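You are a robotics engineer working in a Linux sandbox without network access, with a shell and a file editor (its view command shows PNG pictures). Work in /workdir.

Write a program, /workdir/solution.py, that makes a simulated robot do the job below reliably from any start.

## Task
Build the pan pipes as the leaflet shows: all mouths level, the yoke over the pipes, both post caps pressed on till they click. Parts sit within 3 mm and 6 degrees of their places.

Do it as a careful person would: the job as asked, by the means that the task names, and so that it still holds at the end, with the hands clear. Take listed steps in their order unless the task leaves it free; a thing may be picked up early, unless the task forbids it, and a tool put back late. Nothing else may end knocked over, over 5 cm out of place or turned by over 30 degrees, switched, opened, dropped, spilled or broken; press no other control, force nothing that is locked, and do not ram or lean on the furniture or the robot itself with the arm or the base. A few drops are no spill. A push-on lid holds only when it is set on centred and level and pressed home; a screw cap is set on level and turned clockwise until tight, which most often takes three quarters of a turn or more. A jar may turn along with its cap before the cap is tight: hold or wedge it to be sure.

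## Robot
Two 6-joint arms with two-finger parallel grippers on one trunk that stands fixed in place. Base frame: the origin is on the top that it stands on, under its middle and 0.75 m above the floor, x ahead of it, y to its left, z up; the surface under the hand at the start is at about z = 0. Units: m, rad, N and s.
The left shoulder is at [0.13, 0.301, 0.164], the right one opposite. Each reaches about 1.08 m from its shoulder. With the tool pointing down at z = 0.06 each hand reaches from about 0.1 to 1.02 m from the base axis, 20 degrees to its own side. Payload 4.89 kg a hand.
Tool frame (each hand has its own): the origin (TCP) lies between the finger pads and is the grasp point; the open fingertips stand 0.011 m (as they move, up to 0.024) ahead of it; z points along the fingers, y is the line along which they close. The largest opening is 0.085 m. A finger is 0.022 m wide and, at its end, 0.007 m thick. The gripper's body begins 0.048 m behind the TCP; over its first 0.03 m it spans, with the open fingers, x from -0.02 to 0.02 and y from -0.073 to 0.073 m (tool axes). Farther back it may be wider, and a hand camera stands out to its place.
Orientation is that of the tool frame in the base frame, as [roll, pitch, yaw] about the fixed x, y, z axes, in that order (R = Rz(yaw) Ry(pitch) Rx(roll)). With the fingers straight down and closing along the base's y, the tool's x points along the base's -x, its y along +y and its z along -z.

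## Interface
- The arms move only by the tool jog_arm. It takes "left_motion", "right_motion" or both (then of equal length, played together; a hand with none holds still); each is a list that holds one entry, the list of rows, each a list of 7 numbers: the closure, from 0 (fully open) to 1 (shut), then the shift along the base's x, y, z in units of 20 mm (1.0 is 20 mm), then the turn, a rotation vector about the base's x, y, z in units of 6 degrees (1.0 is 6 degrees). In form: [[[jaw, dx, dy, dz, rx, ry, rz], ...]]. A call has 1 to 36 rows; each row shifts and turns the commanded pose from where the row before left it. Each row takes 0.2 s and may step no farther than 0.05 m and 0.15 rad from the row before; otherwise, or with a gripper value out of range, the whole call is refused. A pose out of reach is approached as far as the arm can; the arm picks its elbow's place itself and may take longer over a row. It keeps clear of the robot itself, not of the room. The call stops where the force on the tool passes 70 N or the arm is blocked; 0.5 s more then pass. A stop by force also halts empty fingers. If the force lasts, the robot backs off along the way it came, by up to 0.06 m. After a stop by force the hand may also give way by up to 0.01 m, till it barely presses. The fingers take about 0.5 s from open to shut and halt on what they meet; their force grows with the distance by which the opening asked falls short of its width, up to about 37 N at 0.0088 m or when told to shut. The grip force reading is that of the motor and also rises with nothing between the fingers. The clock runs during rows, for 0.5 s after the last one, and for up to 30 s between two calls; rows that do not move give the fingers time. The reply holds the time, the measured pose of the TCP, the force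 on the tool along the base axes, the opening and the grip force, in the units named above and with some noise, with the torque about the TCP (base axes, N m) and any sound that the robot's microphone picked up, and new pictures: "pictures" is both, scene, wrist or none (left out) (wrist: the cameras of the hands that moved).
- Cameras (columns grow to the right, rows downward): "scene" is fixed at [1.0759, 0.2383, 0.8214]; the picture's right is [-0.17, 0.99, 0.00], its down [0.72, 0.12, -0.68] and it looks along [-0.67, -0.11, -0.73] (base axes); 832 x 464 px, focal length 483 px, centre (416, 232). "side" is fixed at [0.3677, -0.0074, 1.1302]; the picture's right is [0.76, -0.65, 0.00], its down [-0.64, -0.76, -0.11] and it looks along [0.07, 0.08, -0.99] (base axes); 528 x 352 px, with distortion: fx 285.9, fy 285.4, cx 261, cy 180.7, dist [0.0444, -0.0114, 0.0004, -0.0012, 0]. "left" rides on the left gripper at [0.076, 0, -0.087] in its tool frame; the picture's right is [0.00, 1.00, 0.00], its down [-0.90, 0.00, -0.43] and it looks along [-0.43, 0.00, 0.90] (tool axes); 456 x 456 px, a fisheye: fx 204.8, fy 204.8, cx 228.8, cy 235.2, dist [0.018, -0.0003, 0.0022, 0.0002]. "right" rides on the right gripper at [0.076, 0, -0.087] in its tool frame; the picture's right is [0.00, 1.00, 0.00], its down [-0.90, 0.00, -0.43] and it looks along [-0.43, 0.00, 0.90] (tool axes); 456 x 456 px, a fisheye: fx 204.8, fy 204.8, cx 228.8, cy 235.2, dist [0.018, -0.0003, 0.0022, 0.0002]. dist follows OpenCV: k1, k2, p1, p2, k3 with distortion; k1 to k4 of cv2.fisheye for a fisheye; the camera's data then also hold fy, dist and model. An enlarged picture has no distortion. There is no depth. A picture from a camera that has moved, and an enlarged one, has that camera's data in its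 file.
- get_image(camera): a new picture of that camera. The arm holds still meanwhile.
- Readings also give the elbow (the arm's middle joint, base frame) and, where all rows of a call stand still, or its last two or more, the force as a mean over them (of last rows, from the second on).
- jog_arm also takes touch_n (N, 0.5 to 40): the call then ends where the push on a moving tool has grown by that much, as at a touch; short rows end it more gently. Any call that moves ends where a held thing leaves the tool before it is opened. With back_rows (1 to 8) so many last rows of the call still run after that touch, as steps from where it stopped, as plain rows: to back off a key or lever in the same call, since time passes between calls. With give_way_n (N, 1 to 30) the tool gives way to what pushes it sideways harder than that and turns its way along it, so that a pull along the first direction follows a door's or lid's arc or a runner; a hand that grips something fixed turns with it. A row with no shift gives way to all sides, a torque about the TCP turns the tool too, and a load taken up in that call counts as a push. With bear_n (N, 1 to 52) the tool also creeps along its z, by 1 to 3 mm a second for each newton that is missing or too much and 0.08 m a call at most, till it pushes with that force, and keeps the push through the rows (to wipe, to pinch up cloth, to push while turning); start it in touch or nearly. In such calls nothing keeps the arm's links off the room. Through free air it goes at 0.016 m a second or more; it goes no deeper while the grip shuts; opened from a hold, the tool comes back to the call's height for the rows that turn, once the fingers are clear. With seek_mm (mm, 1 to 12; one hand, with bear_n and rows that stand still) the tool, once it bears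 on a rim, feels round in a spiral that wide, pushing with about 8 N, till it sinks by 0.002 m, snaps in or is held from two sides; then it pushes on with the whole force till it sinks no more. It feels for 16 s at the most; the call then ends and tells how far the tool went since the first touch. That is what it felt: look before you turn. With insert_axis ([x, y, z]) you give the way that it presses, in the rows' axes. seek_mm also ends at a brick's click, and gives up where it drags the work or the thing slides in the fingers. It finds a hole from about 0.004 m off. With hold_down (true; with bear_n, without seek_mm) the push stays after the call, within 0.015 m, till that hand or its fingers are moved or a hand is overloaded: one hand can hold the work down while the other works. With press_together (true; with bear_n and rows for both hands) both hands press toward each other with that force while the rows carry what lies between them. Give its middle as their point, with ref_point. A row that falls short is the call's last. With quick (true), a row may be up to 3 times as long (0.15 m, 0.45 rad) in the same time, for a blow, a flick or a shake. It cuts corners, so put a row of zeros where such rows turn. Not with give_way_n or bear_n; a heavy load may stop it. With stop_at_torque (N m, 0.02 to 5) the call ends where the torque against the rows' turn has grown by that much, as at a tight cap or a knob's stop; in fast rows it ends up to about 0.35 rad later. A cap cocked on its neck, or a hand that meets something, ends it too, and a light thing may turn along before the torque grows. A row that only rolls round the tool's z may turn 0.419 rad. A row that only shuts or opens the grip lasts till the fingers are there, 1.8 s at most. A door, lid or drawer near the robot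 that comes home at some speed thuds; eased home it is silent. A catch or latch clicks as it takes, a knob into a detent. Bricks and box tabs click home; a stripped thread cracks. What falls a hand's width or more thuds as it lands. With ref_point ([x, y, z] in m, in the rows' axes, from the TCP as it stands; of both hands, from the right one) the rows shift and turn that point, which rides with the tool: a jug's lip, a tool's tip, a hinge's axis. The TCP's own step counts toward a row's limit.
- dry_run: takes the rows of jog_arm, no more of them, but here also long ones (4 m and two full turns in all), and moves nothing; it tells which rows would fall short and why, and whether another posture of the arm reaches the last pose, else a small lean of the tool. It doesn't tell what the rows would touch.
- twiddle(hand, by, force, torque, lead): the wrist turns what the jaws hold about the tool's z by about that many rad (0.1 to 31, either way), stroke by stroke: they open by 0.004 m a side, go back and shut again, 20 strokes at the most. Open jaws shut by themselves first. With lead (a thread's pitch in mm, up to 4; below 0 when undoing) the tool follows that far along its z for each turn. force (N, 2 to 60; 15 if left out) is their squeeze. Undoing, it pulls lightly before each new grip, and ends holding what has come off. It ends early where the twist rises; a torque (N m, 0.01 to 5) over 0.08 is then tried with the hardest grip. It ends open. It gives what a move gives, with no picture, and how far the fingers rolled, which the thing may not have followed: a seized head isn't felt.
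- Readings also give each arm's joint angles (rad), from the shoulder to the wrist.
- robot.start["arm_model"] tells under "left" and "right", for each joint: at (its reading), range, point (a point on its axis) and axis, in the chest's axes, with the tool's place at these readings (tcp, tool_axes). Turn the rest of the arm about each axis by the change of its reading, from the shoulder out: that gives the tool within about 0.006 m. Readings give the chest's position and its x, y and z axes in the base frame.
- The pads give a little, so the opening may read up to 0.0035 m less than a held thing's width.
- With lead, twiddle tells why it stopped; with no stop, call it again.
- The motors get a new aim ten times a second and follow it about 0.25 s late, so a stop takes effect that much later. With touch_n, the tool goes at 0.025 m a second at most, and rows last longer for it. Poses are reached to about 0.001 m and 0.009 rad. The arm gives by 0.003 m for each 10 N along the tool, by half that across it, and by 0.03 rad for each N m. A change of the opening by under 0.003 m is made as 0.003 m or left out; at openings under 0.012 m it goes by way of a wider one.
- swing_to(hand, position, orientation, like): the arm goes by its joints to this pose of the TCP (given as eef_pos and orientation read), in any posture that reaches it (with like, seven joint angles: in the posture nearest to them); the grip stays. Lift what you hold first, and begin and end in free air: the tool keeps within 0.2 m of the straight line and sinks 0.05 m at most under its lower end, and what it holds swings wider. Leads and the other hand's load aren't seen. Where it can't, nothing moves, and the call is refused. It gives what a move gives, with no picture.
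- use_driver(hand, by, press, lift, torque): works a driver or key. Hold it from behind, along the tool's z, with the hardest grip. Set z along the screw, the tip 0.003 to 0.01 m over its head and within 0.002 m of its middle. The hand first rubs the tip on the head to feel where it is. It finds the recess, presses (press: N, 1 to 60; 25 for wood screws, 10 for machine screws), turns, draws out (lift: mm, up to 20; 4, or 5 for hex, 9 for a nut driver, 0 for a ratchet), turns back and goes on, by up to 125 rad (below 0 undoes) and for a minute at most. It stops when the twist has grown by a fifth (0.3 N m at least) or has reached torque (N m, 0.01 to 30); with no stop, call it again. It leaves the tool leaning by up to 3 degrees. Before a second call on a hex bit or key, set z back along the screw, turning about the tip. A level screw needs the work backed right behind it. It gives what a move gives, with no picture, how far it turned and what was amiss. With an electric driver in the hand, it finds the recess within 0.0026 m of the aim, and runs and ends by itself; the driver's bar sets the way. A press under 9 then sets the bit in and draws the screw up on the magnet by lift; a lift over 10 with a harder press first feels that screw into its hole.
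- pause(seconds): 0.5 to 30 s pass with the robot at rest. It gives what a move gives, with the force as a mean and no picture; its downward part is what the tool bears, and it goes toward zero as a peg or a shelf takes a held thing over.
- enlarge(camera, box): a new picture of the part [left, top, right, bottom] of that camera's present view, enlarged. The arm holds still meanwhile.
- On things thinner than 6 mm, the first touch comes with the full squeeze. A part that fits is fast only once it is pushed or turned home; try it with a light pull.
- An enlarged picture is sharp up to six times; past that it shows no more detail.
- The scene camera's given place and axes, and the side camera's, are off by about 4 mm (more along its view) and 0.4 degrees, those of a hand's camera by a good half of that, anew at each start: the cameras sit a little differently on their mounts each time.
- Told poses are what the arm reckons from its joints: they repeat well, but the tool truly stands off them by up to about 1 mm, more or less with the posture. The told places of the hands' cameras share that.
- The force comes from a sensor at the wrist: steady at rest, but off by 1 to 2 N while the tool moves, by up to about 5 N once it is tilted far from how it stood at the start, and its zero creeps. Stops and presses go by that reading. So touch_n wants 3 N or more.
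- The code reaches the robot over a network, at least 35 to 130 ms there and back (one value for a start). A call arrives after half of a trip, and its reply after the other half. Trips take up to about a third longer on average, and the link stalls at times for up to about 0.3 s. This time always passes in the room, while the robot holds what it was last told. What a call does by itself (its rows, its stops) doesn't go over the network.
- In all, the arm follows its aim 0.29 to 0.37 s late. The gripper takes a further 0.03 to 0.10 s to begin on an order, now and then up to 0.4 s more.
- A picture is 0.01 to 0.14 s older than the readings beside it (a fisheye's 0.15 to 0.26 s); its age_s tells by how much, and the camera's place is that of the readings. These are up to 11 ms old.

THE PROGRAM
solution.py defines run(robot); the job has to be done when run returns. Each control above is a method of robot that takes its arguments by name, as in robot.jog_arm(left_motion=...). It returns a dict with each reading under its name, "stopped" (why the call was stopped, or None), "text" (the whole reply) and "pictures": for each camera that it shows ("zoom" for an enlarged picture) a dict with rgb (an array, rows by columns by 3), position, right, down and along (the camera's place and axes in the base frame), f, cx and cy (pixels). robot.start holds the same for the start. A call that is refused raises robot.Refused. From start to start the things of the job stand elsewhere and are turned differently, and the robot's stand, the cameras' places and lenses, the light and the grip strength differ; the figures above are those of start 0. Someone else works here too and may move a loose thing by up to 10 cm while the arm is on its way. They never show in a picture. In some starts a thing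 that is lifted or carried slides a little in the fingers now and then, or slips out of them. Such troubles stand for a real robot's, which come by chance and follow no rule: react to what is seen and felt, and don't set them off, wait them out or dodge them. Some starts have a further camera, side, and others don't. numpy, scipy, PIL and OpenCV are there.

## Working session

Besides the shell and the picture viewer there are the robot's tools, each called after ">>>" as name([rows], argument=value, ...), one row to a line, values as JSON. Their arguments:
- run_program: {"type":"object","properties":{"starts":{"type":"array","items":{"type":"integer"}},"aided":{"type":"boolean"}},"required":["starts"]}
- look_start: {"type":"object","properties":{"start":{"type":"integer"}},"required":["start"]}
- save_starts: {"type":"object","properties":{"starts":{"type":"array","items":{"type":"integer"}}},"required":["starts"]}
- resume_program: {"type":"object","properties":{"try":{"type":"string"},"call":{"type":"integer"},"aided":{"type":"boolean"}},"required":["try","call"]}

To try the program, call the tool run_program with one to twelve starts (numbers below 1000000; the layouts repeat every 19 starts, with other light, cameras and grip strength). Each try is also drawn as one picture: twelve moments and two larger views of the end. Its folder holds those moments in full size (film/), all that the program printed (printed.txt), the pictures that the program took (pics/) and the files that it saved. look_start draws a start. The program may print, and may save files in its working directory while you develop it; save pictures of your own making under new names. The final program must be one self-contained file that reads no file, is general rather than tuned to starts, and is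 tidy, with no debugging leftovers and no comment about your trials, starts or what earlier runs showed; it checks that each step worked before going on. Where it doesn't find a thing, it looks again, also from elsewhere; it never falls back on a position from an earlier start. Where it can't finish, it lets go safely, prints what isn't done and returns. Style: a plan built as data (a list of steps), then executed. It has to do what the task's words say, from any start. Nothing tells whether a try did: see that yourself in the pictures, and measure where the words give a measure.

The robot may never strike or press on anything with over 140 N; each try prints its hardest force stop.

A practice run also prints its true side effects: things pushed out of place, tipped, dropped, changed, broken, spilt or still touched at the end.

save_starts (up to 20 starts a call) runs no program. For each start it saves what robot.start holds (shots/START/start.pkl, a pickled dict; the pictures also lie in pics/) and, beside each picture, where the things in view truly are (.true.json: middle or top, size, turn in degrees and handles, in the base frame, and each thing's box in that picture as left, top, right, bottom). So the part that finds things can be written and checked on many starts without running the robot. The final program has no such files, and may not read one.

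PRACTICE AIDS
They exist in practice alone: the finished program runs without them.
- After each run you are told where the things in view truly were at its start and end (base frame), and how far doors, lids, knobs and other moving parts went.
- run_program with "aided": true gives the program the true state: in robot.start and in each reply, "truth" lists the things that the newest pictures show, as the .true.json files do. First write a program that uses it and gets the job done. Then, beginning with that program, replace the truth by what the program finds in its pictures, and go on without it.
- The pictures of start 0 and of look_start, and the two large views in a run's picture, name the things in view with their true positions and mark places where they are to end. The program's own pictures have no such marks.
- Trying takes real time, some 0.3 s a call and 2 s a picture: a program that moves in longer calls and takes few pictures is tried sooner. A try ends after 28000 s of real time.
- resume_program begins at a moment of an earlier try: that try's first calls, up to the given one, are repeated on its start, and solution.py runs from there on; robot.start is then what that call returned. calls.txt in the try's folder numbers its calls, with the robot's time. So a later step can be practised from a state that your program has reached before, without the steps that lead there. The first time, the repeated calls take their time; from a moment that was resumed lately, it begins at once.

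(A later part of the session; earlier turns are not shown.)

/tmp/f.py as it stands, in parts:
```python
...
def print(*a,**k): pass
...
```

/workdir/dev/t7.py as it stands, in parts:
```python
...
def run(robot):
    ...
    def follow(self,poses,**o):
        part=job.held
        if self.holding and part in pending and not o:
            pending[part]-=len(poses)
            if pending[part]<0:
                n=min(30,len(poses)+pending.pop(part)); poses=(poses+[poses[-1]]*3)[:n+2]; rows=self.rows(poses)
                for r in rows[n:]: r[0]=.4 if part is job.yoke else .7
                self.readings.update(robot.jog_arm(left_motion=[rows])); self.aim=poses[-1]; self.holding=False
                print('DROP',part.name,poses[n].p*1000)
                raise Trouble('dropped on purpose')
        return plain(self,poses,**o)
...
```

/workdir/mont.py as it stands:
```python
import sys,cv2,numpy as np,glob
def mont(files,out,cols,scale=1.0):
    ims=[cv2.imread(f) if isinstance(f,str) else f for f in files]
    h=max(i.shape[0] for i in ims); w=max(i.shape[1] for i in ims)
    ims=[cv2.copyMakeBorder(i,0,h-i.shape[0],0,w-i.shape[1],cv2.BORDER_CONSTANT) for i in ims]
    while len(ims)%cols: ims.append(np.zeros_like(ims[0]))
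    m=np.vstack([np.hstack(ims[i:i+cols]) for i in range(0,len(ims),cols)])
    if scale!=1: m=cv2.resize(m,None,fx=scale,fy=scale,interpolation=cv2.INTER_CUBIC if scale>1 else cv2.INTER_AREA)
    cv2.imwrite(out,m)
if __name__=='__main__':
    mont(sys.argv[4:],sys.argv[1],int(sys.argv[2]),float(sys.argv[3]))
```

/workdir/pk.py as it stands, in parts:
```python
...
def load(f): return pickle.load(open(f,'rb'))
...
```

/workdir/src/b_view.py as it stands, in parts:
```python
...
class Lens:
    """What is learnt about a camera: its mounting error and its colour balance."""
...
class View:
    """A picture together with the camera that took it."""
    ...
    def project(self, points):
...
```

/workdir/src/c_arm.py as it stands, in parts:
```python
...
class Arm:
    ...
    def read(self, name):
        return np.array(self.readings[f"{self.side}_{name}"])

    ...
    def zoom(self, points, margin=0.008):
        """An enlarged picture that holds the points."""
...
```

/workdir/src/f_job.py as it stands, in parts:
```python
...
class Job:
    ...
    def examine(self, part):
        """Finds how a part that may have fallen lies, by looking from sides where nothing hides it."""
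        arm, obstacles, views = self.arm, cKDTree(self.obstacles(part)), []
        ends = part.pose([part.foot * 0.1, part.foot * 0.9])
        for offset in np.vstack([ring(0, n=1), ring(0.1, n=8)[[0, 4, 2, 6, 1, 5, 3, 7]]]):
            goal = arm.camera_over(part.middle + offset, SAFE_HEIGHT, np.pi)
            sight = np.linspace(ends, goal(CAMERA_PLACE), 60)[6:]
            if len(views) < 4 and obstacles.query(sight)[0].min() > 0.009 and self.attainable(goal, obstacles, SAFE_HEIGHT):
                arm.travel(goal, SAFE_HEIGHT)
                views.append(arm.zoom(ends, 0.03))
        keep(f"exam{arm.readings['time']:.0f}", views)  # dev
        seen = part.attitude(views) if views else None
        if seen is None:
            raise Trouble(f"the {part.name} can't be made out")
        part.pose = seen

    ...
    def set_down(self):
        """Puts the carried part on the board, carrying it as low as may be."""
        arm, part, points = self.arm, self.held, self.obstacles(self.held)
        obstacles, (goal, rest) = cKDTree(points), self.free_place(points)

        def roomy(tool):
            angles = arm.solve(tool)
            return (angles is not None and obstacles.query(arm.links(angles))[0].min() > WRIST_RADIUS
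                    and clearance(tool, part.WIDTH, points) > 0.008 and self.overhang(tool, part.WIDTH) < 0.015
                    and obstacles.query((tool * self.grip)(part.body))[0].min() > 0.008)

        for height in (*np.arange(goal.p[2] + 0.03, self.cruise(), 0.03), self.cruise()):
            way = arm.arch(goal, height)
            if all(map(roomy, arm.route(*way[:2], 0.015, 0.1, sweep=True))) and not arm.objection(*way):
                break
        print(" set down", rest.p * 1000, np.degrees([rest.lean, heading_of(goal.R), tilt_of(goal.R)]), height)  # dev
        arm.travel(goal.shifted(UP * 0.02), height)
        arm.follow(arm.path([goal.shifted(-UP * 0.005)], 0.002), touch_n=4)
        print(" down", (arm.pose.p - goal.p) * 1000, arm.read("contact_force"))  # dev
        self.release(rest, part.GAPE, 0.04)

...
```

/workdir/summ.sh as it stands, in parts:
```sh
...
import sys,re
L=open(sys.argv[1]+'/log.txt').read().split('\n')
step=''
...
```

>>> run_program(starts=[3,9])

```text
start 3: the program ran to its end; ended at 1599 s after 905 calls; force stops 0; side effects: none; picture: runs/027_start3/film.png
truly, at the start (base frame, m): do pipe middle [0.405, 0.32, 0.096], turned -90.0 degrees; re pipe middle [0.305, -0.1, 0.087], turned -90.0 degrees; mi pipe middle [0.305, 0.39, 0.079], turned -90.0 degrees; fa pipe middle [0.405, -0.17, 0.075], turned -90.0 degrees; sol pipe middle [0.305, 0.32, 0.069], turned -90.0 degrees; la pipe middle [0.305, -0.24, 0.063], turned -90.0 degrees; si pipe middle [0.305, 0.46, 0.057], turned -90.0 degrees; high do pipe middle [0.405, -0.1, 0.055], turned -90.0 degrees; high re pipe middle [0.405, 0.39, 0.051], turned -90.0 degrees; pipe yoke middle [0.215, 0.11, 0.025], turned -90.0 degrees; post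 cap middle [0.429, 0.471, 0.017], turned 3.0 degrees; post cap middle [0.473, -0.117, 0.017], turned -149.0 degrees; pan pipe frame middle [0.36, 0.11, 0.09], turned -90.0 degrees; pan pipe work board middle [0.325, 0.11, 0.016], turned -90.0 degrees; electric pencil sharpener start key middle [0.555, 0.262, 0.112], slid to -0.0 (shut 0.0, open 0.003); battery charger middle [0.578, 0.02, 0.014], turned -90.0 degrees
truly, at the end (base frame, m): do pipe middle [0.36, 0.192, 0.11], turned -90.0 degrees; re pipe middle [0.36, 0.171, 0.119], turned -90.0 degrees; mi pipe middle [0.36, 0.151, 0.127], turned -90.0 degrees; fa pipe middle [0.36, 0.13, 0.131], turned -90.0 degrees; sol pipe middle [0.339, 0.22, 0.03], turned 179.0 degrees; la pipe middle [0.317, -0.252, 0.072], turned -122.0 degrees; si pipe middle [0.36, 0.069, 0.148], turned -90.0 degrees; high do pipe middle [0.36, 0.048, 0.151], turned -90.0 degrees; high re pipe middle [0.36, 0.028, 0.155], turned -107.0 degrees; pipe yoke middle [0.36, 0.11, 0.159], turned -90.0 degrees; post cap middle [0.374, 0.396, 0.017], turned -35.0 degrees; post cap middle [0.36, 0.216, 0.171], turned 159.0 degrees; electric pencil sharpener start key middle [0.555, 0.262, 0.112], slid to -0.0 (shut 0.0, open 0.003); record card middle [0.23, -0.917, 0.001], turned -86.0 degrees; card terminal six key middle [0.259, -0.784, 0.028], slid to -0.0 (shut 0.0, open 0.003); card terminal three key middle [0.28, -0.784, 0.028], slid to -0.0 (shut 0.0, open 0.003)
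truly, parts that move: electric pencil sharpener start key slides from 0 (shut) to 3 (open) mm: -0 at the start, -0 to -0 on the way, -0 at the end; bar lamp arm turns from 0 (shut) to 50 (open) degrees: -0 at the start, -0 to -0 on the way, -0 at the end; electric pencil sharpener shavings drawer slides from 0 (shut) to 70 (open) mm: 0 at the start, 0 to 0 on the way, 0 at the end; label printer battery cover turns from 0 (shut) to 115 (open) degrees: 0 at the start, 0 to 0 on the way, 0 at the end; label printer letter q key slides from 0 (shut) to 3 (open) mm: -0 at the start, -0 to -0 on the way, -0 at the end; label printer letter w key slides from 0 (shut) to 3 (open) mm: -0 at the start, -0 to -0 on the way, -0 at the end; label printer letter a key slides from 0 (shut) to 3 (open) mm: -0 at the start, -0 to -0 on the way, -0 at the end; card terminal six key slides from 0 (shut) to 3 (open) mm: -0 at the start, -0 to -0 on the way, -0 at the end

start 9: the program ran to its end; ended at 1298 s after 791 calls; force stops 0; side effects: none; picture: runs/027_start9/film.png
truly, at the start (base frame, m): do pipe middle [0.405, 0.52, 0.096], turned -90.0 degrees; re pipe middle [0.305, 0.1, 0.087], turned -90.0 degrees; mi pipe middle [0.305, 0.59, 0.079], turned -90.0 degrees; fa pipe middle [0.405, 0.03, 0.075], turned -90.0 degrees; sol pipe middle [0.305, 0.52, 0.069], turned -90.0 degrees; la pipe middle [0.305, -0.04, 0.063], turned -90.0 degrees; si pipe middle [0.305, 0.66, 0.057], turned -90.0 degrees; high do pipe middle [0.405, 0.1, 0.055], turned -90.0 degrees; high re pipe middle [0.405, 0.59, 0.051], turned -90.0 degrees; pipe yoke middle [0.215, 0.31, 0.025], turned -90.0 degrees; post cap middle [0.471, 0.341, 0.017], turned 36.0 degrees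; post cap middle [0.491, 0.246, 0.017], turned -164.0 degrees; bar lamp arm middle [0.475, 1.096, 0.322], turned to -0.0 degrees (shut 0.0, open 50.0); headphones middle [0.122, 0.945, 0.02], turned 100.0 degrees; label printer battery cover middle [0.351, -0.155, 0.032], turned to 0.0 degrees (shut 0.0, open 115.0); label printer letter q key middle [0.285, -0.132, 0.026], slid to -0.0 (shut 0.0, open 0.003)
truly, at the end (base frame, m): do pipe middle [0.36, 0.392, 0.11], turned -90.0 degrees; re pipe middle [0.279, 0.291, 0.017], turned 154.0 degrees; mi pipe middle [0.36, 0.351, 0.127], turned -90.0 degrees; fa pipe middle [0.36, 0.331, 0.131], turned -90.0 degrees; sol pipe middle [0.36, 0.31, 0.137], turned -90.0 degrees; la pipe middle [0.36, 0.289, 0.143], turned -90.0 degrees; si pipe middle [0.36, 0.268, 0.148], turned -90.0 degrees; high do pipe middle [0.36, 0.248, 0.151], turned -90.0 degrees; high re pipe middle [0.36, 0.227, 0.155], turned -101.0 degrees; pipe yoke middle [0.361, 0.309, 0.159], turned -90.0 degrees; post cap middle [0.36, 0.204, 0.171], turned 54.0 degrees; post cap middle [0.36, 0.416, 0.171], turned 155.0 degrees; pan pipe frame middle [0.36, 0.31, 0.09], turned -90.0 degrees; rubber stamp middle [0.23, -0.85, 0.034], turned -90.0 degrees; pan pipe work board middle [0.325, 0.31, 0.016], turned -90.0 degrees; battery charger middle [0.579, 0.22, 0.014], turned -90.0 degrees
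truly, parts that move: bar lamp arm turns from 0 (shut) to 50 (open) degrees: -0 at the start, -0 to -0 on the way, -0 at the end; label printer battery cover turns from 0 (shut) to 115 (open) degrees: 0 at the start, 0 to 0 on the way, 0 at the end; label printer letter q key slides from 0 (shut) to 3 (open) mm: -0 at the start, -0 to -0 on the way, -0 at the end; electric pencil sharpener start key slides from 0 (shut) to 3 (open) mm: -0 at the start, -0 to -0 on the way, -0 at the end; electric pencil sharpener shavings drawer slides from 0 (shut) to 70 (open) mm: 0 at the start, 0 to 0 on the way, 0 at the end; label printer letter w key slides from 0 (shut) to 3 (open) mm: -0 at the start, -0 to -0 on the way, -0 at the end; label printer letter a key slides from 0 (shut) to 3 (open) mm: -0 at the start, -0 to -0 on the way, -0 at the end; label printer letter e key slides from 0 (shut) to 3 (open) mm: -0 at the start, -0 to -0 on the way, -0 at the end
```

```bash
cd /workdir && cat > rec.sh <<'E'
#!/bin/bash
# rec.sh runs/NNN_* : the recovery story
for d in "$@"; do echo "== $d"; python3 - "$d" <<'PY'
import sys,re
L=open(sys.argv[1]+'/log.txt').read().split('\n'); step=''; on=False; last=''
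for l in L:
    if l.startswith('STEP'): step=l.split()[1]; on=False
    if l.startswith(('DROP','   SLIP','Trying')): on=True
    if 'on purpose' in l: continue
    if on and l.startswith(('DROP','   SLIP','Trying','GAVE','fallen','  attitude',' grasp',' set down',' down','  lying',' width','Letting')) or any(k in l for k in ('DONE','Trace','Error','  File','thud')):
        l=re.sub(r'(\.\d\d)\d+',r'\1',re.sub(r'\s+',' ',l)); l=re.sub(r'Trying to [^:]*','!!',l)
        if l.startswith(' width'): l=' '.join(l.split()[:2])
        if l.startswith(' attitude') and len(l)>100:
            s=[int(float(x)) for x in l[l.rindex('[')+1:-1].split()]; l=l[:l.rindex('[')]+f'up {s[0]} side {max(s[1:])}'
        print(step,l.strip()[:150])
PY
done
E
chmod +x rec.sh; ./rec.sh runs/027_*
```

```text
== runs/027_start3
2 DROP do pipe [358.7 191.8 373.4]
6 !!: the sol pipe is not where it was.
6 grasp sol pipe 270 0 0.03 9.0
6 width 0.01
6 DROP sol pipe [332.8 268.5 319.1]
6 fallen [421.9 455.5 0. ] -113.90 0.04
6 grasp sol pipe 278 0 0.04 9.0
6 !!: the sol pipe is not where it was.
6 fallen [421.9 455.5 0. ] -110.90 0.05
6 !!: the sol pipe is not to be seen.
6 fallen [421.9 455.5 0. ] -110.90 0.04
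6 grasp sol pipe 270 0 0.03 9.0
6 !!: the sol pipe is not where it was.
6 GAVE UP
7 !!: the la pipe is not where it was.
7 fallen [ 258.2 -285.7 0. ] -179.90 0.04
7 grasp la pipe 270 0 0.03 9.0
7 width 0.01
7 DROP la pipe [ 304.9 -239.5 272.6]
7 fallen [419. 452.5 0. ] -113.90 0.06
7 fallen [338.2 278.4 0. ] -86.90 0.04
7 !!: the la pipe is not to be seen.
7 fallen [424.9 461.5 0. ] -104.90 0.03
7 fallen [424.9 458.5 0. ] -104.90 0.04
7 grasp la pipe 270 0 0.03 9.0
7 !!: the la pipe is not where it was.
7 fallen [421.9 455.5 0. ] -110.90 0.04
7 fallen [413. 434.5 0. ] -113.90 0.04
7 !!: the la pipe is not to be seen.
7 GAVE UP
12 DROP post cap [359. 215.5 260. ]
12 fallen [386. 401.5 0. ] -152.90 0.03
12 fallen [401. 410.5 0. ] -149.90 0.04
12 attitude [ 472.6 -117.2 17.7] 0.0 up 79 side 45
12 grasp post cap 142 0 0.12 9.0
12 width 0.01
14 !!: the post cap is out of reach.
14 fallen [338.2 278.4 0. ] -86.90 0.04
14 fallen [338.2 278.4 0. ] -86.90 0.04
14 attitude [373.5 395.2 18.1] 89.99 up 23 side 70
14 !!: the post cap is out of reach.
14 fallen [158.6 71.1 0. ] -89.90 0.03
14 fallen [158.6 65.1 0. ] -89.90 0.03
14 attitude [373.5 395.3 17.5] 89.99 up 23 side 68
14 !!: the post cap is out of reach.
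14 fallen [341.3 227.4 0. ] -86.90 0.04
14 fallen [338.2 278.4 0. ] -86.90 0.04
14 attitude [373.5 395.3 17.9] 89.99 up 26 side 72
14 !!: the post cap is out of reach.
14 fallen [389. 404.5 0. ] -152.90 0.03
14 fallen [401. 410.5 0. ] -149.90 0.04
14 attitude [373.5 395.4 17.8] 89.99 up 25 side 61
14 !!: the post cap is out of reach.
14 GAVE UP
15 !!: the post cap is out of reach.
15 fallen [341.3 224.4 0. ] -86.90 0.03
15 fallen [338.2 278.4 0. ] -86.90 0.04
15 attitude [373.6 395.4 18.4] 89.99 up 24 side 65
15 !!: the post cap is out of reach.
15 fallen [389. 404.5 0. ] -152.90 0.03
15 fallen [401. 410.5 0. ] -149.90 0.04
15 attitude [373.5 395.4 18.3] 89.99 up 22 side 69
15 !!: the post cap is out of reach.
15 fallen [341.3 227.4 0. ] -86.90 0.03
15 fallen [338.2 278.4 0. ] -86.90 0.04
15 attitude [373.5 395.4 17.7] 89.99 up 22 side 70
15 !!: the post cap is out of reach.
15 fallen [158.6 59.1 0. ] -89.90 0.03
15 fallen [392. 404.5 0. ] -155.90 0.03
15 attitude [373.5 395.4 17.7] 89.99 up 21 side 70
15 !!: the post cap is out of reach.
15 GAVE UP
16 DONE 1599.3
== runs/027_start9
3 DROP re pipe [359.7 372. 355.2]
6 DROP sol pipe [360. 309.9 204.1]
6 fallen [492.5 245. 0. ] -89.89 0.05
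6 !!: the sol pipe is not to be seen.
6 fallen [492.4 263. 0. ] -89.89 0.05
6 grasp sol pipe 270 0 0.08 9.0
6 !!: the sol pipe is not where it was.
6 fallen [492.5 209. 0. ] -89.89 0.06
6 attitude [488.3 205.2 3.3] 90.78 0.35 [0.00, 0.47]
6 grasp sol pipe 270 0 0.81 9.0
6 lying [-0.8 -2.6 -0. ] 0.42
6 lying [ 0.2 -3.2 -0. ] 0.41
6 !!: the sol pipe has moved.
10 DROP high re pipe [404.8 590. 248.3]
10 fallen [492.4 260. 0. ] -89.89 0.07
10 attitude [488.5 260.8 5. ] 87.40 0.27 [0.14, 0.00]
10 !!: the high re pipe can't be made out.
10 fallen [492.5 236. 0. ] -89.89 0.07
10 attitude [489.6 233.1 8.6] 101.46 0.26 [0.00, 0.08]
10 !!: the high re pipe can't be made out.
10 fallen [492.5 245. 0. ] -89.89 0.07
10 attitude [488.1 245.1 4.8] 90.66 0.32 [0.00, 0.00]
10 grasp high re pipe 270 0 0.81 9.0
10 lying [-0.1 0.3 0. ] 0.37
10 lying [ 0. -0.3 -0. ] 0.34
10 width 0.01
10 set down [465.1 481.4 17. ] [ 90. 270. 0.9] 0.07
10 down [-0.6 0.2 -5.6] [-0.5 0.3 0.4]
10 attitude [464.4 441.9 16.5] 88.49 0.07 [0.00, 0.00]
10 !!: the high re pipe can't be made out.
10 fallen [386.8 616.8 0. ] -176.89 0.05
10 grasp high re pipe 270 0 0.04 9.0
10 width 0.01
11 !!: the left hand fell short: out of reach.
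11 grasp yoke 90 22 0.92 9.0
11 width 0.03
12 DROP post cap [464.2 461.6 56. ]
12 attitude [464.8 460.1 17.1] 0.0 up 80 side 46
12 grasp post cap 135 0 0.05 9.0
12 width 0.01
14 DROP post cap [465.4 459.6 260. ]
14 attitude [466.2 460.5 17. ] 0.0 up 77 side 46
14 grasp post cap 270 0 0.18 9.0
14 width 0.01
16 DONE 1297.6
```

```bash
cd /workdir && sed -n '/DROP do pipe/,/STEP 3/p;/STEP 6/,/STEP 8/p' runs/027_start3/log.txt | grep -v "^caps\|^find\|^frame\|^  frame\|miss" | cut -c1-150 | head -75; echo ======; sed -n '/DROP re pipe/,/STEP 4/p;/DROP sol/,/STEP 7/p' runs/027_start9/log.txt | grep -v "^caps\|^find\|^  frame\|miss" | cut -c1-150
```

```text
DROP do pipe [358.7 191.8 373.4]
Trying to set in the do pipe: dropped on purpose.
  spot [ 0.1 -0.6  0. ] 0.2 0.54 1.0
mouths [[ 304.9  404.1  404.9  304.8  404.3  304.7  304.6  402.1  304.4  403.4]
 [-100.7  389.5 -100.5  319.3 -169.8  390.   459.3  364.1 -240.7  342.1]
 [ 162.    89.3   98.1  125.3  138.7  146.3  104.3  176.3  112.4  102. ]
 [  47.6   47.    44.2   42.9   40.8   36.7   35.9   27.8   27.4   27.1]]
STEP 3 set in the re pipe 152.3
STEP 6 set in the sol pipe 266.8
 grasp sol pipe 270 0 0.03 9.0
  spot [1.4 7.  0. ] -5.2 0.31 0.47
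Trying to set in the sol pipe: the sol pipe is not where it was.
mouths [[ 303.9  404.1  404.9  304.9  403.4  305.7  312. ]
 [ 459.3  388.8 -100.5  319.3  333.5 -239.4  434. ]
 [ 102.7   89.8   98.3  125.1  102.7  115.6  157.6]
 [  51.7   49.4   49.3   34.4   29.7   27.5   26. ]]
 grasp sol pipe 270 0 0.03 9.0
  spot [-0.1  0.4  0. ] -1.1 0.42 1.0
  spot [0.2 0.1 0. ] -0.4 0.41 1.0
 width 0.0156 33.8 [-0.5  0.8  0.7]
DROP sol pipe [332.8 268.5 319.1]
Trying to set in the sol pipe: dropped on purpose.
  spot [0.8 6.4 0. ] -20.9 0.26 1.0
mouths [[ 404.1  304.6  404.2  403.4  312.1  311.4  402.9]
 [ 389.5  459.3 -100.5  367.5  380.1  332.7  296.2]
 [  88.4  104.1   98.1  128.8  140.8  133.4  127.4]
 [  46.6   45.1   38.6   28.1   27.8   26.9   26.9]]
fallen [421.9 455.5   0. ] -113.90546384396413 0.048463035
 grasp sol pipe 278 0 0.04 9.0
  spot [  6.2 -18.4   0. ] -21.6 0.5 1.0
Trying to set in the sol pipe: the sol pipe is not where it was.
  spot [1.3 5.8 0. ] -4.8 0.24 0.5
mouths [[ 404.9  304.6  308.8  304.4  404.1  310.   402.9]
 [-101.2  458.7  342.  -240.7  389.5  396.   311.5]
 [  98.1  105.2  104.1  112.4   89.1  103.6  143.8]
 [  44.1   41.6   38.3   35.7   33.7   30.2   27.9]]
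fallen [421.9 455.5   0. ] -110.90546384396413 0.051780425
Trying to set in the sol pipe: the sol pipe is not to be seen.
  spot [0.9 6.6 0. ] -21.0 0.27 1.0
mouths [[ 304.6  404.1  404.2  402.2  310.8  310.1  384.1]
 [ 459.3  389.5 -100.5  298.2  385.3  335.3  333.5]
 [ 103.4   88.4   98.8  138.7  126.2  120.   113.1]
 [  46.5   44.7   41.    27.7   27.5   26.8   26.2]]
fallen [421.9 455.5   0. ] -110.90546384396413 0.046653938
 grasp sol pipe 270 0 0.03 9.0
  spot [-2.5 10.4  0. ] -10.0 0.21 0.59
Trying to set in the sol pipe: the sol pipe is not where it was.
GAVE UP
STEP 7 set in the la pipe 498.9
 grasp la pipe 270 0 0.05 9.0
  spot [13.3  4.5  0. ] -8.3 0.17 0.72
Trying to set in the la pipe: the la pipe is not where it was.
  spot [0.9 6.5 0. ] -21.4 0.25 1.0
mouths [[ 304.6  404.2  404.8  305.1  310.7  309.3  402.8]
 [ 460.  -100.5  389.5 -240.7  358.7  412.6  338.8]
 [ 102.7   99.    88.4  114.7  104.8  101.1  147.2]
 [  50.    49.5   48.8   33.5   30.5   29.2   28. ]]
fallen [ 258.2 -285.7    0. ] -179.9054638439641 0.042820554
 grasp la pipe 270 0 0.03 9.0
  spot [-0.1  1.2  0. ] -0.5 0.23 1.0
  spot [0.3 0.5 0. ] 0.4 0.21 1.0
 width 0.0156 34.0 [ 0.2 -0.3  0.6]
DROP la pipe [ 304.9 -239.5  272.6]
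Trying to set in the la pipe: dropped on purpose.
  spot [0.9 6.2 0. ] -20.7 0.28 1.0
  spot [0.7 4.4 0. ] -12.8 0.33 1.0
mouths [[ 404.2  404.1  304.6  402.1  311.4  310.9  382.2]
 [-100.5  389.5  459.3  362.1  358.1  312.7  312.8]
 [  98.8   89.3  104.1  174.9  141.7  128.8  119.8]
 [  47.9   45.1   35.5   27.3   26.8   26.7   26.6]]
fallen [419.  452.5   0. ] -113.90546384396413 0.06043104
fallen [338.2 278.4   0. ] -86.90546384396411 0.04957694
Trying to set in the la pipe: the la pipe is not to be seen.
  spot [1.  6.5 0. ] -21.0 0.26 1.0
  spot [0.9 4.4 0. ] -12.5 0.33 1.0
======
DROP re pipe [359.7 372.  355.2]
Trying to set in the re pipe: dropped on purpose.
frame [360.1 310.2   0. ] -89.87431340382483 0.94
  spot [-0.3 -4.6  0. ] -3.4 0.27 0.62
mouths [[305.7 404.8 405.  304.8 405.2 305.4 305.3 401.6 380.3]
 [519.7 589.8  99.1 591.   29.8 659.7 -41.  565.1 515.1]
 [125.1  89.1  98.3 145.4 137.8 104.1 111.9 173.3 127.4]
 [ 68.3  61.6  58.7  57.8  53.6  50.5  44.4  28.2  26.6]]
STEP 4 set in the mi pipe 177.4
DROP sol pipe [360.  309.9 204.1]
Trying to set in the sol pipe: dropped on purpose.
frame [360.1 310.2   0. ] -89.98274738828654 0.84
  spot [-0.1  0.7  0. ] -4.9 0.7 0.94
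mouths [[305.4 404.8 405.  308.9 305.3 308.1 400.9]
 [659.7 589.8  99.2 561.7 -39.6 631.  549.8]
 [103.4  89.1  98.8 101.8 114.7 143.8 175.4]
 [ 66.5  66.4  61.1  46.9  44.6  36.6  28. ]]
fallen [492.5 245.    0. ] -89.89582412054179 0.058480043
Trying to set in the sol pipe: the sol pipe is not to be seen.
frame [360.1 310.2   0. ] -89.9800221515716 0.84
  spot [-0.2  0.9  0. ] -4.6 0.64 0.97
mouths [[305.4 405.5 405.  306.  403.6 311.5 310.9]
 [659.7 589.8  99.8 -40.3 568.5 581.  534.4]
 [103.4  89.1  98.1 114.  128.3 143.1 138.7]
 [ 58.5  58.2  56.8  46.7  38.7  28.9  28.7]]
fallen [492.4 263.    0. ] -89.89582412054179 0.059837546
 grasp sol pipe 270 0 0.08 9.0
  spot [ 3.1 -1.6  0. ] -0.3 0.08 0.56
Trying to set in the sol pipe: the sol pipe is not where it was.
frame [360.2 310.3   0. ] -89.94849885030253 0.87
  spot [-0.4  0.8  0. ] -4.8 0.62 0.94
mouths [[305.4 405.  305.3 404.8 308.2 309.4 312.2]
 [658.3  99.2 -40.9 589.8 543.7 597.  565.7]
 [107.1  98.1 111.7  90.  101.8 103.4 181.4]
 [ 57.4  56.   48.5  48.   44.1  29.5  28.8]]
fallen [492.5 209.    0. ] -89.89582412054179 0.061530724
  attitude [488.3 205.2   3.3] 90.78065078599064 0.35 [0.005, 0.478]
 grasp sol pipe 270 0 0.81 9.0
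  lying [-0.8 -2.6 -0. ] 0.42
  lying [ 0.2 -3.2 -0. ] 0.41
Trying to set in the sol pipe: the sol pipe has moved.
frame [360.2 310.1   0. ] -89.94802372992794 0.85
  spot [-0.2  0.8  0. ] -3.8 0.59 0.97
mouths [[404.8 305.4 405.  306.  322.3 311.6]
 [589.8 659.7  99.1 -40.3 560.3 540.4]
 [ 89.1 103.4  98.8 114.7 102.  146.1]
 [ 62.6  55.7  54.2  43.3  31.8  28.6]]
STEP 7 set in the la pipe 484.2
```

View /workdir/runs/027_start3/film.png

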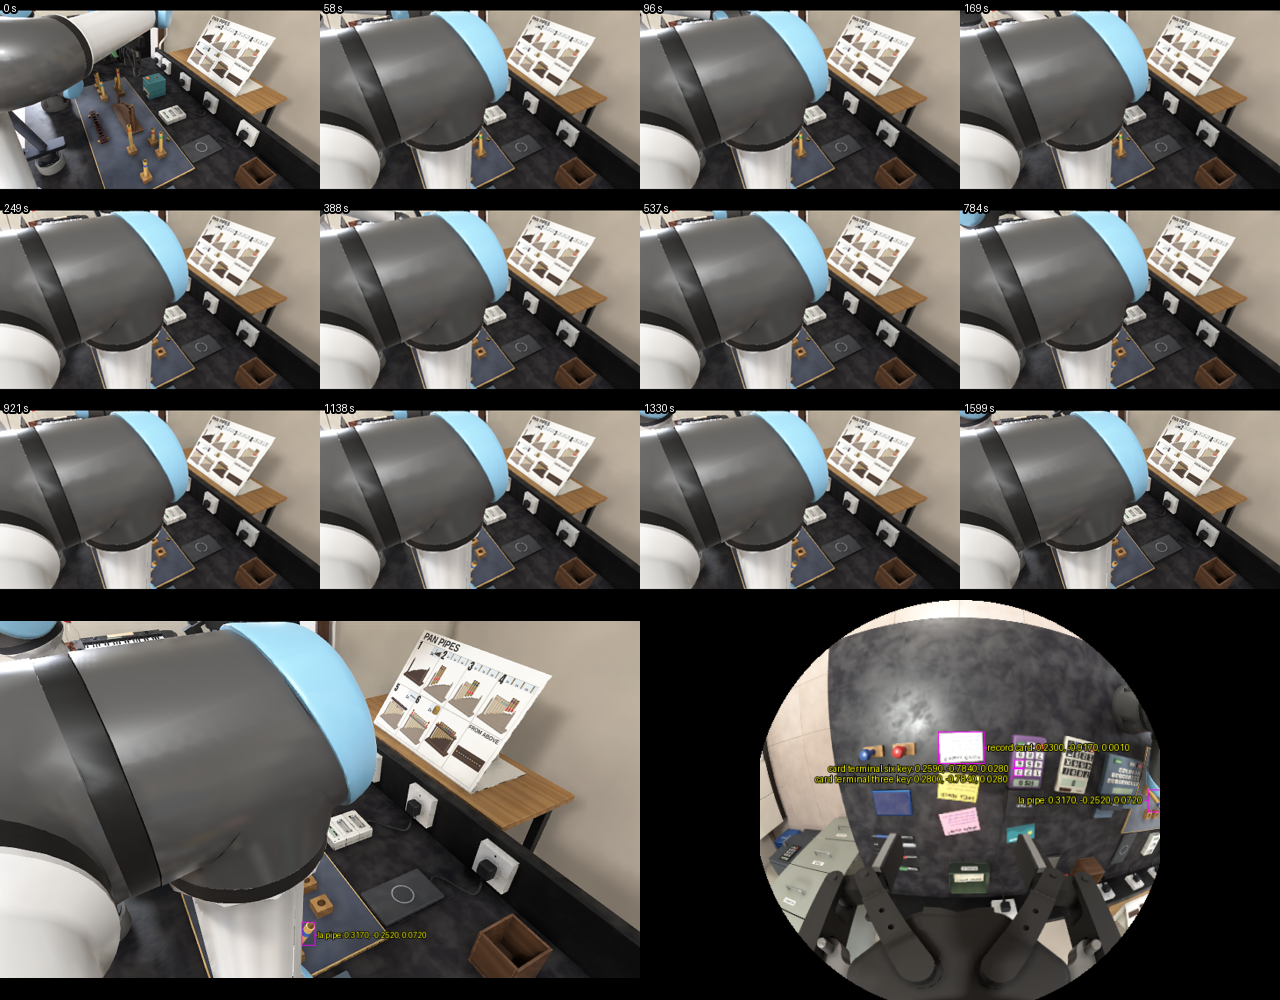

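```bash
cd /workdir && sed -n '/STEP 11/,/STEP 12/p' runs/027_start9/log.txt | head -12 | cut -c1-200; grep -n "26[5-9]\.\|27[0-5]\." runs/027_start3/calls.txt | cut -c1-160 | head -12; ls runs/027_start3/pics | wc -l; ls runs/027_start3/pics | head -3; sed -n '/STEP 3/,/STEP 6/p' runs/027_start3/log.txt | grep "spot\|grasp" | cut -c1-80
```

```text
STEP 11 lay the yoke over the pipes 903.0
 grasp yoke 90 22 0.92 9.0
  yoke [215.1 310.3  29. ] -89.92893777338834 0.794438965823506 0.8
   again [ 2.9 -0.3  6.1]
   again [ 3.4 -0.2  5.2]
   again [ 3.3 -0.3  4.7]
Trying to lay the yoke over the pipes: the left hand fell short: out of reach.
   again [-1.7  0.8 -2.9]
find frame [360.3 309.8   0. ] -89.89582412054179 0.13020971
frame [359.9 309.8   0. ] -89.83874463367822 0.85
find yoke [213.  308.9  27.3] -89.62422866415477 0.7699156652587102 0.07381128 0.5284360189573459
caps [(0.3, array([465.1, 439.9,  24. ])), (0.29, array([471.3, 340. ,  24. ])), (0.16, array([301.3, 341.7,  24. ])), (0.07, array([490.8, 606. ,  24. ])), (0.07, array([ 218.2, -156.5,   15. ])), (0
143:143 266.8 s jog_arm
144:144 266.9 s enlarge
145:145 267.3 s dry_run
146:146 271.1 s jog_arm
147:147 271.2 s enlarge
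148:148 272.6 s jog_arm
149:149 274.8 s jog_arm
701:701 1265.3 s jog_arm
702:702 1265.4 s get_image
703:703 1272.0 s jog_arm
704:704 1273.8 s jog_arm
705:705 1273.9 s enlarge
746
000_left.json
000_left.png
000_right.json
 grasp re pipe 270 0 0.03 9.0
  spot [-0.1  1.1  0. ] -0.7 0.5 1.0
  spot [0.2 0.4 0. ] 0.3 0.41 1.0
  spot [-0.1  0.2  0. ] -0.6 0.35 1.0
 grasp mi pipe 270 0 0.03 9.0
  spot [ 0.1 -0.3  0. ] -1.0 0.38 1.0
  spot [ 0.1 -0.1  0. ] -0.5 0.43 1.0
  spot [ 0.2 -0.1  0. ] -0.6 0.3 1.0
 grasp fa pipe 270 0 0.03 9.0
  spot [0.5 0.3 0. ] -0.4 0.42 1.0
  spot [0.1 0.5 0. ] 0.8 0.37 1.0
  spot [ 0.2 -0.1  0. ] -0.4 0.52 1.0
```

```bash
cd /workdir && ls runs/027_start3/pics | grep png | sed -n 1,400p | awk 'NR>=66 && NR<=84' | tr '\n' ' '; python3 - <<'E'
import glob,json,cv2,numpy as np
fs=sorted(glob.glob('/workdir/runs/027_start3/pics/*zoom.json'))
sel=[f for f in fs if (lambda p:abs(p[0]-.305)<.02 and abs(p[1]-.245)<.03)(json.load(open(f))['position'])]
print([(f[-16:],np.round(json.load(open(f))['position'],3)) for f in sel])
cv2.imwrite('/workdir/v/t.png',np.hstack([cv2.resize(cv2.imread(f.replace('.json','.png')),(300,300)) for f in sel[:4]]))
E
```

```text
185_left.png 187_left.png 189_left.png 192_left.png 194_left.png 196_zoom.png 198_zoom.png 200_zoom.png 203_zoom.png 206_zoom.png 209_zoom.png 216_left.png 218_left.png 220_left.png 223_left.png 225_left.png 227_left.png 229_left.png 232_zoom.png [('cs/176_zoom.json', array([0.304, 0.244, 0.259])), ('cs/206_zoom.json', array([0.304, 0.244, 0.259])), ('cs/209_zoom.json', array([0.305, 0.245, 0.203]))]
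```

View /workdir/v/t.png

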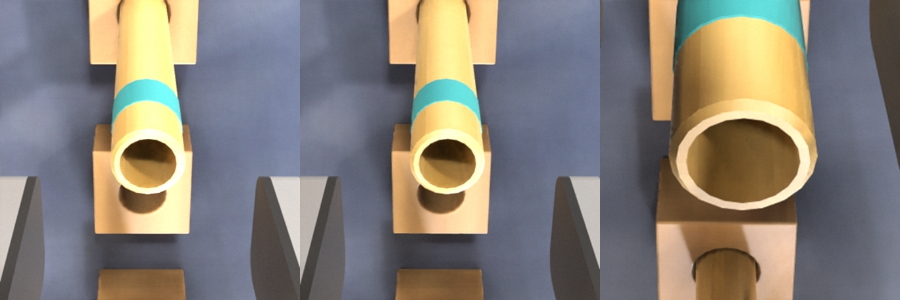

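```bash
cd /workdir && for d in runs/027_start9 runs/026_start36 runs/026_start47 runs/026_start58 runs/024_start26 runs/024_start28 runs/024_start34 runs/024_start50; do echo $d $(sed -n '/STEP 11/,/STEP 12/p' $d/log.txt | grep "again\|grasp" | cut -c1-34 | tr '\n' ';'); done; grep -h again runs/026_*/log.txt | sort | uniq -c | sort -rn | awk '{$1="";print}' | head -30 | tr '\n' ' '
cat > /tmp/h.py <<'E'
exec(open('/workdir/dev.py').read())
P=load('runs/027_start3/survey4.pkl'); lens=Lens()
ims=[]
for p in P:
    v=View(p,lens); u=v.project(np.array([.339,.22,.03]))
    ims.append(cv2.resize(cv2.getRectSubPix(p['rgb'][:,:,::-1].copy(),(120,120),tuple(map(float,u))),(280,280),interpolation=cv2.INTER_CUBIC))
cv2.imwrite('v/t.png',np.hstack(ims[1:5]))
E
python3 /tmp/h.py
```

```text
runs/027_start9 grasp yoke 90 22 0.92 9.0; again [ 2.9 -0.3 6.1]; again [ 3.4 -0.2 5.2]; again [ 3.3 -0.3 4.7]; again [-1.7 0.8 -2.9]; grasp yoke 90 22 0.92 9.0;
runs/026_start36 grasp yoke 90 22 0.92 9.0;
runs/026_start47 grasp yoke 90 22 0.92 9.0;
runs/026_start58 grasp yoke 90 22 0.92 9.0;
runs/024_start26 grasp yoke 90 22 0.92 9.0;
runs/024_start28
runs/024_start34 grasp yoke 90 22 0.92 9.0;
runs/024_start50 grasp yoke 90 22 0.92 9.0;
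 again [-1. 0.3 -3.4]  again [-0.8 0.2 -2.7]  again [-0.7 0.6 -9.8]  again [-0.7 0.1 -3.1]  again [-0.5 -0.8 -2.6]  again [-0.5 0.9 -9.2]  again [-0.5 0.1 -2. ]  again [-0.4 0.6 -1.9]  again [-0.4 0. -2.1]  again [-0.3 -0.8 -9.6]  again [-0.3 -0.6 -2.4]  again [-0.3 -0.1 -3.3]  again [-0.2 0.1 -9.1]  again [-0.2 0. -2.1]  again [-0.1 -0.1 -9.5]  again [-0.1 0.1 -2.9]  again [ 0.5 1.1 -2.3]  again [ 0.5 0.1 -9.4]  again [ 0.3 -0.9 -9.5]  again [ 0.1 0. -9.4]  again [ 0. -0.1 -2.2]  again [ -0.7 0.5 -14.2]  again [ -0.1 0.4 -15.5] 
```

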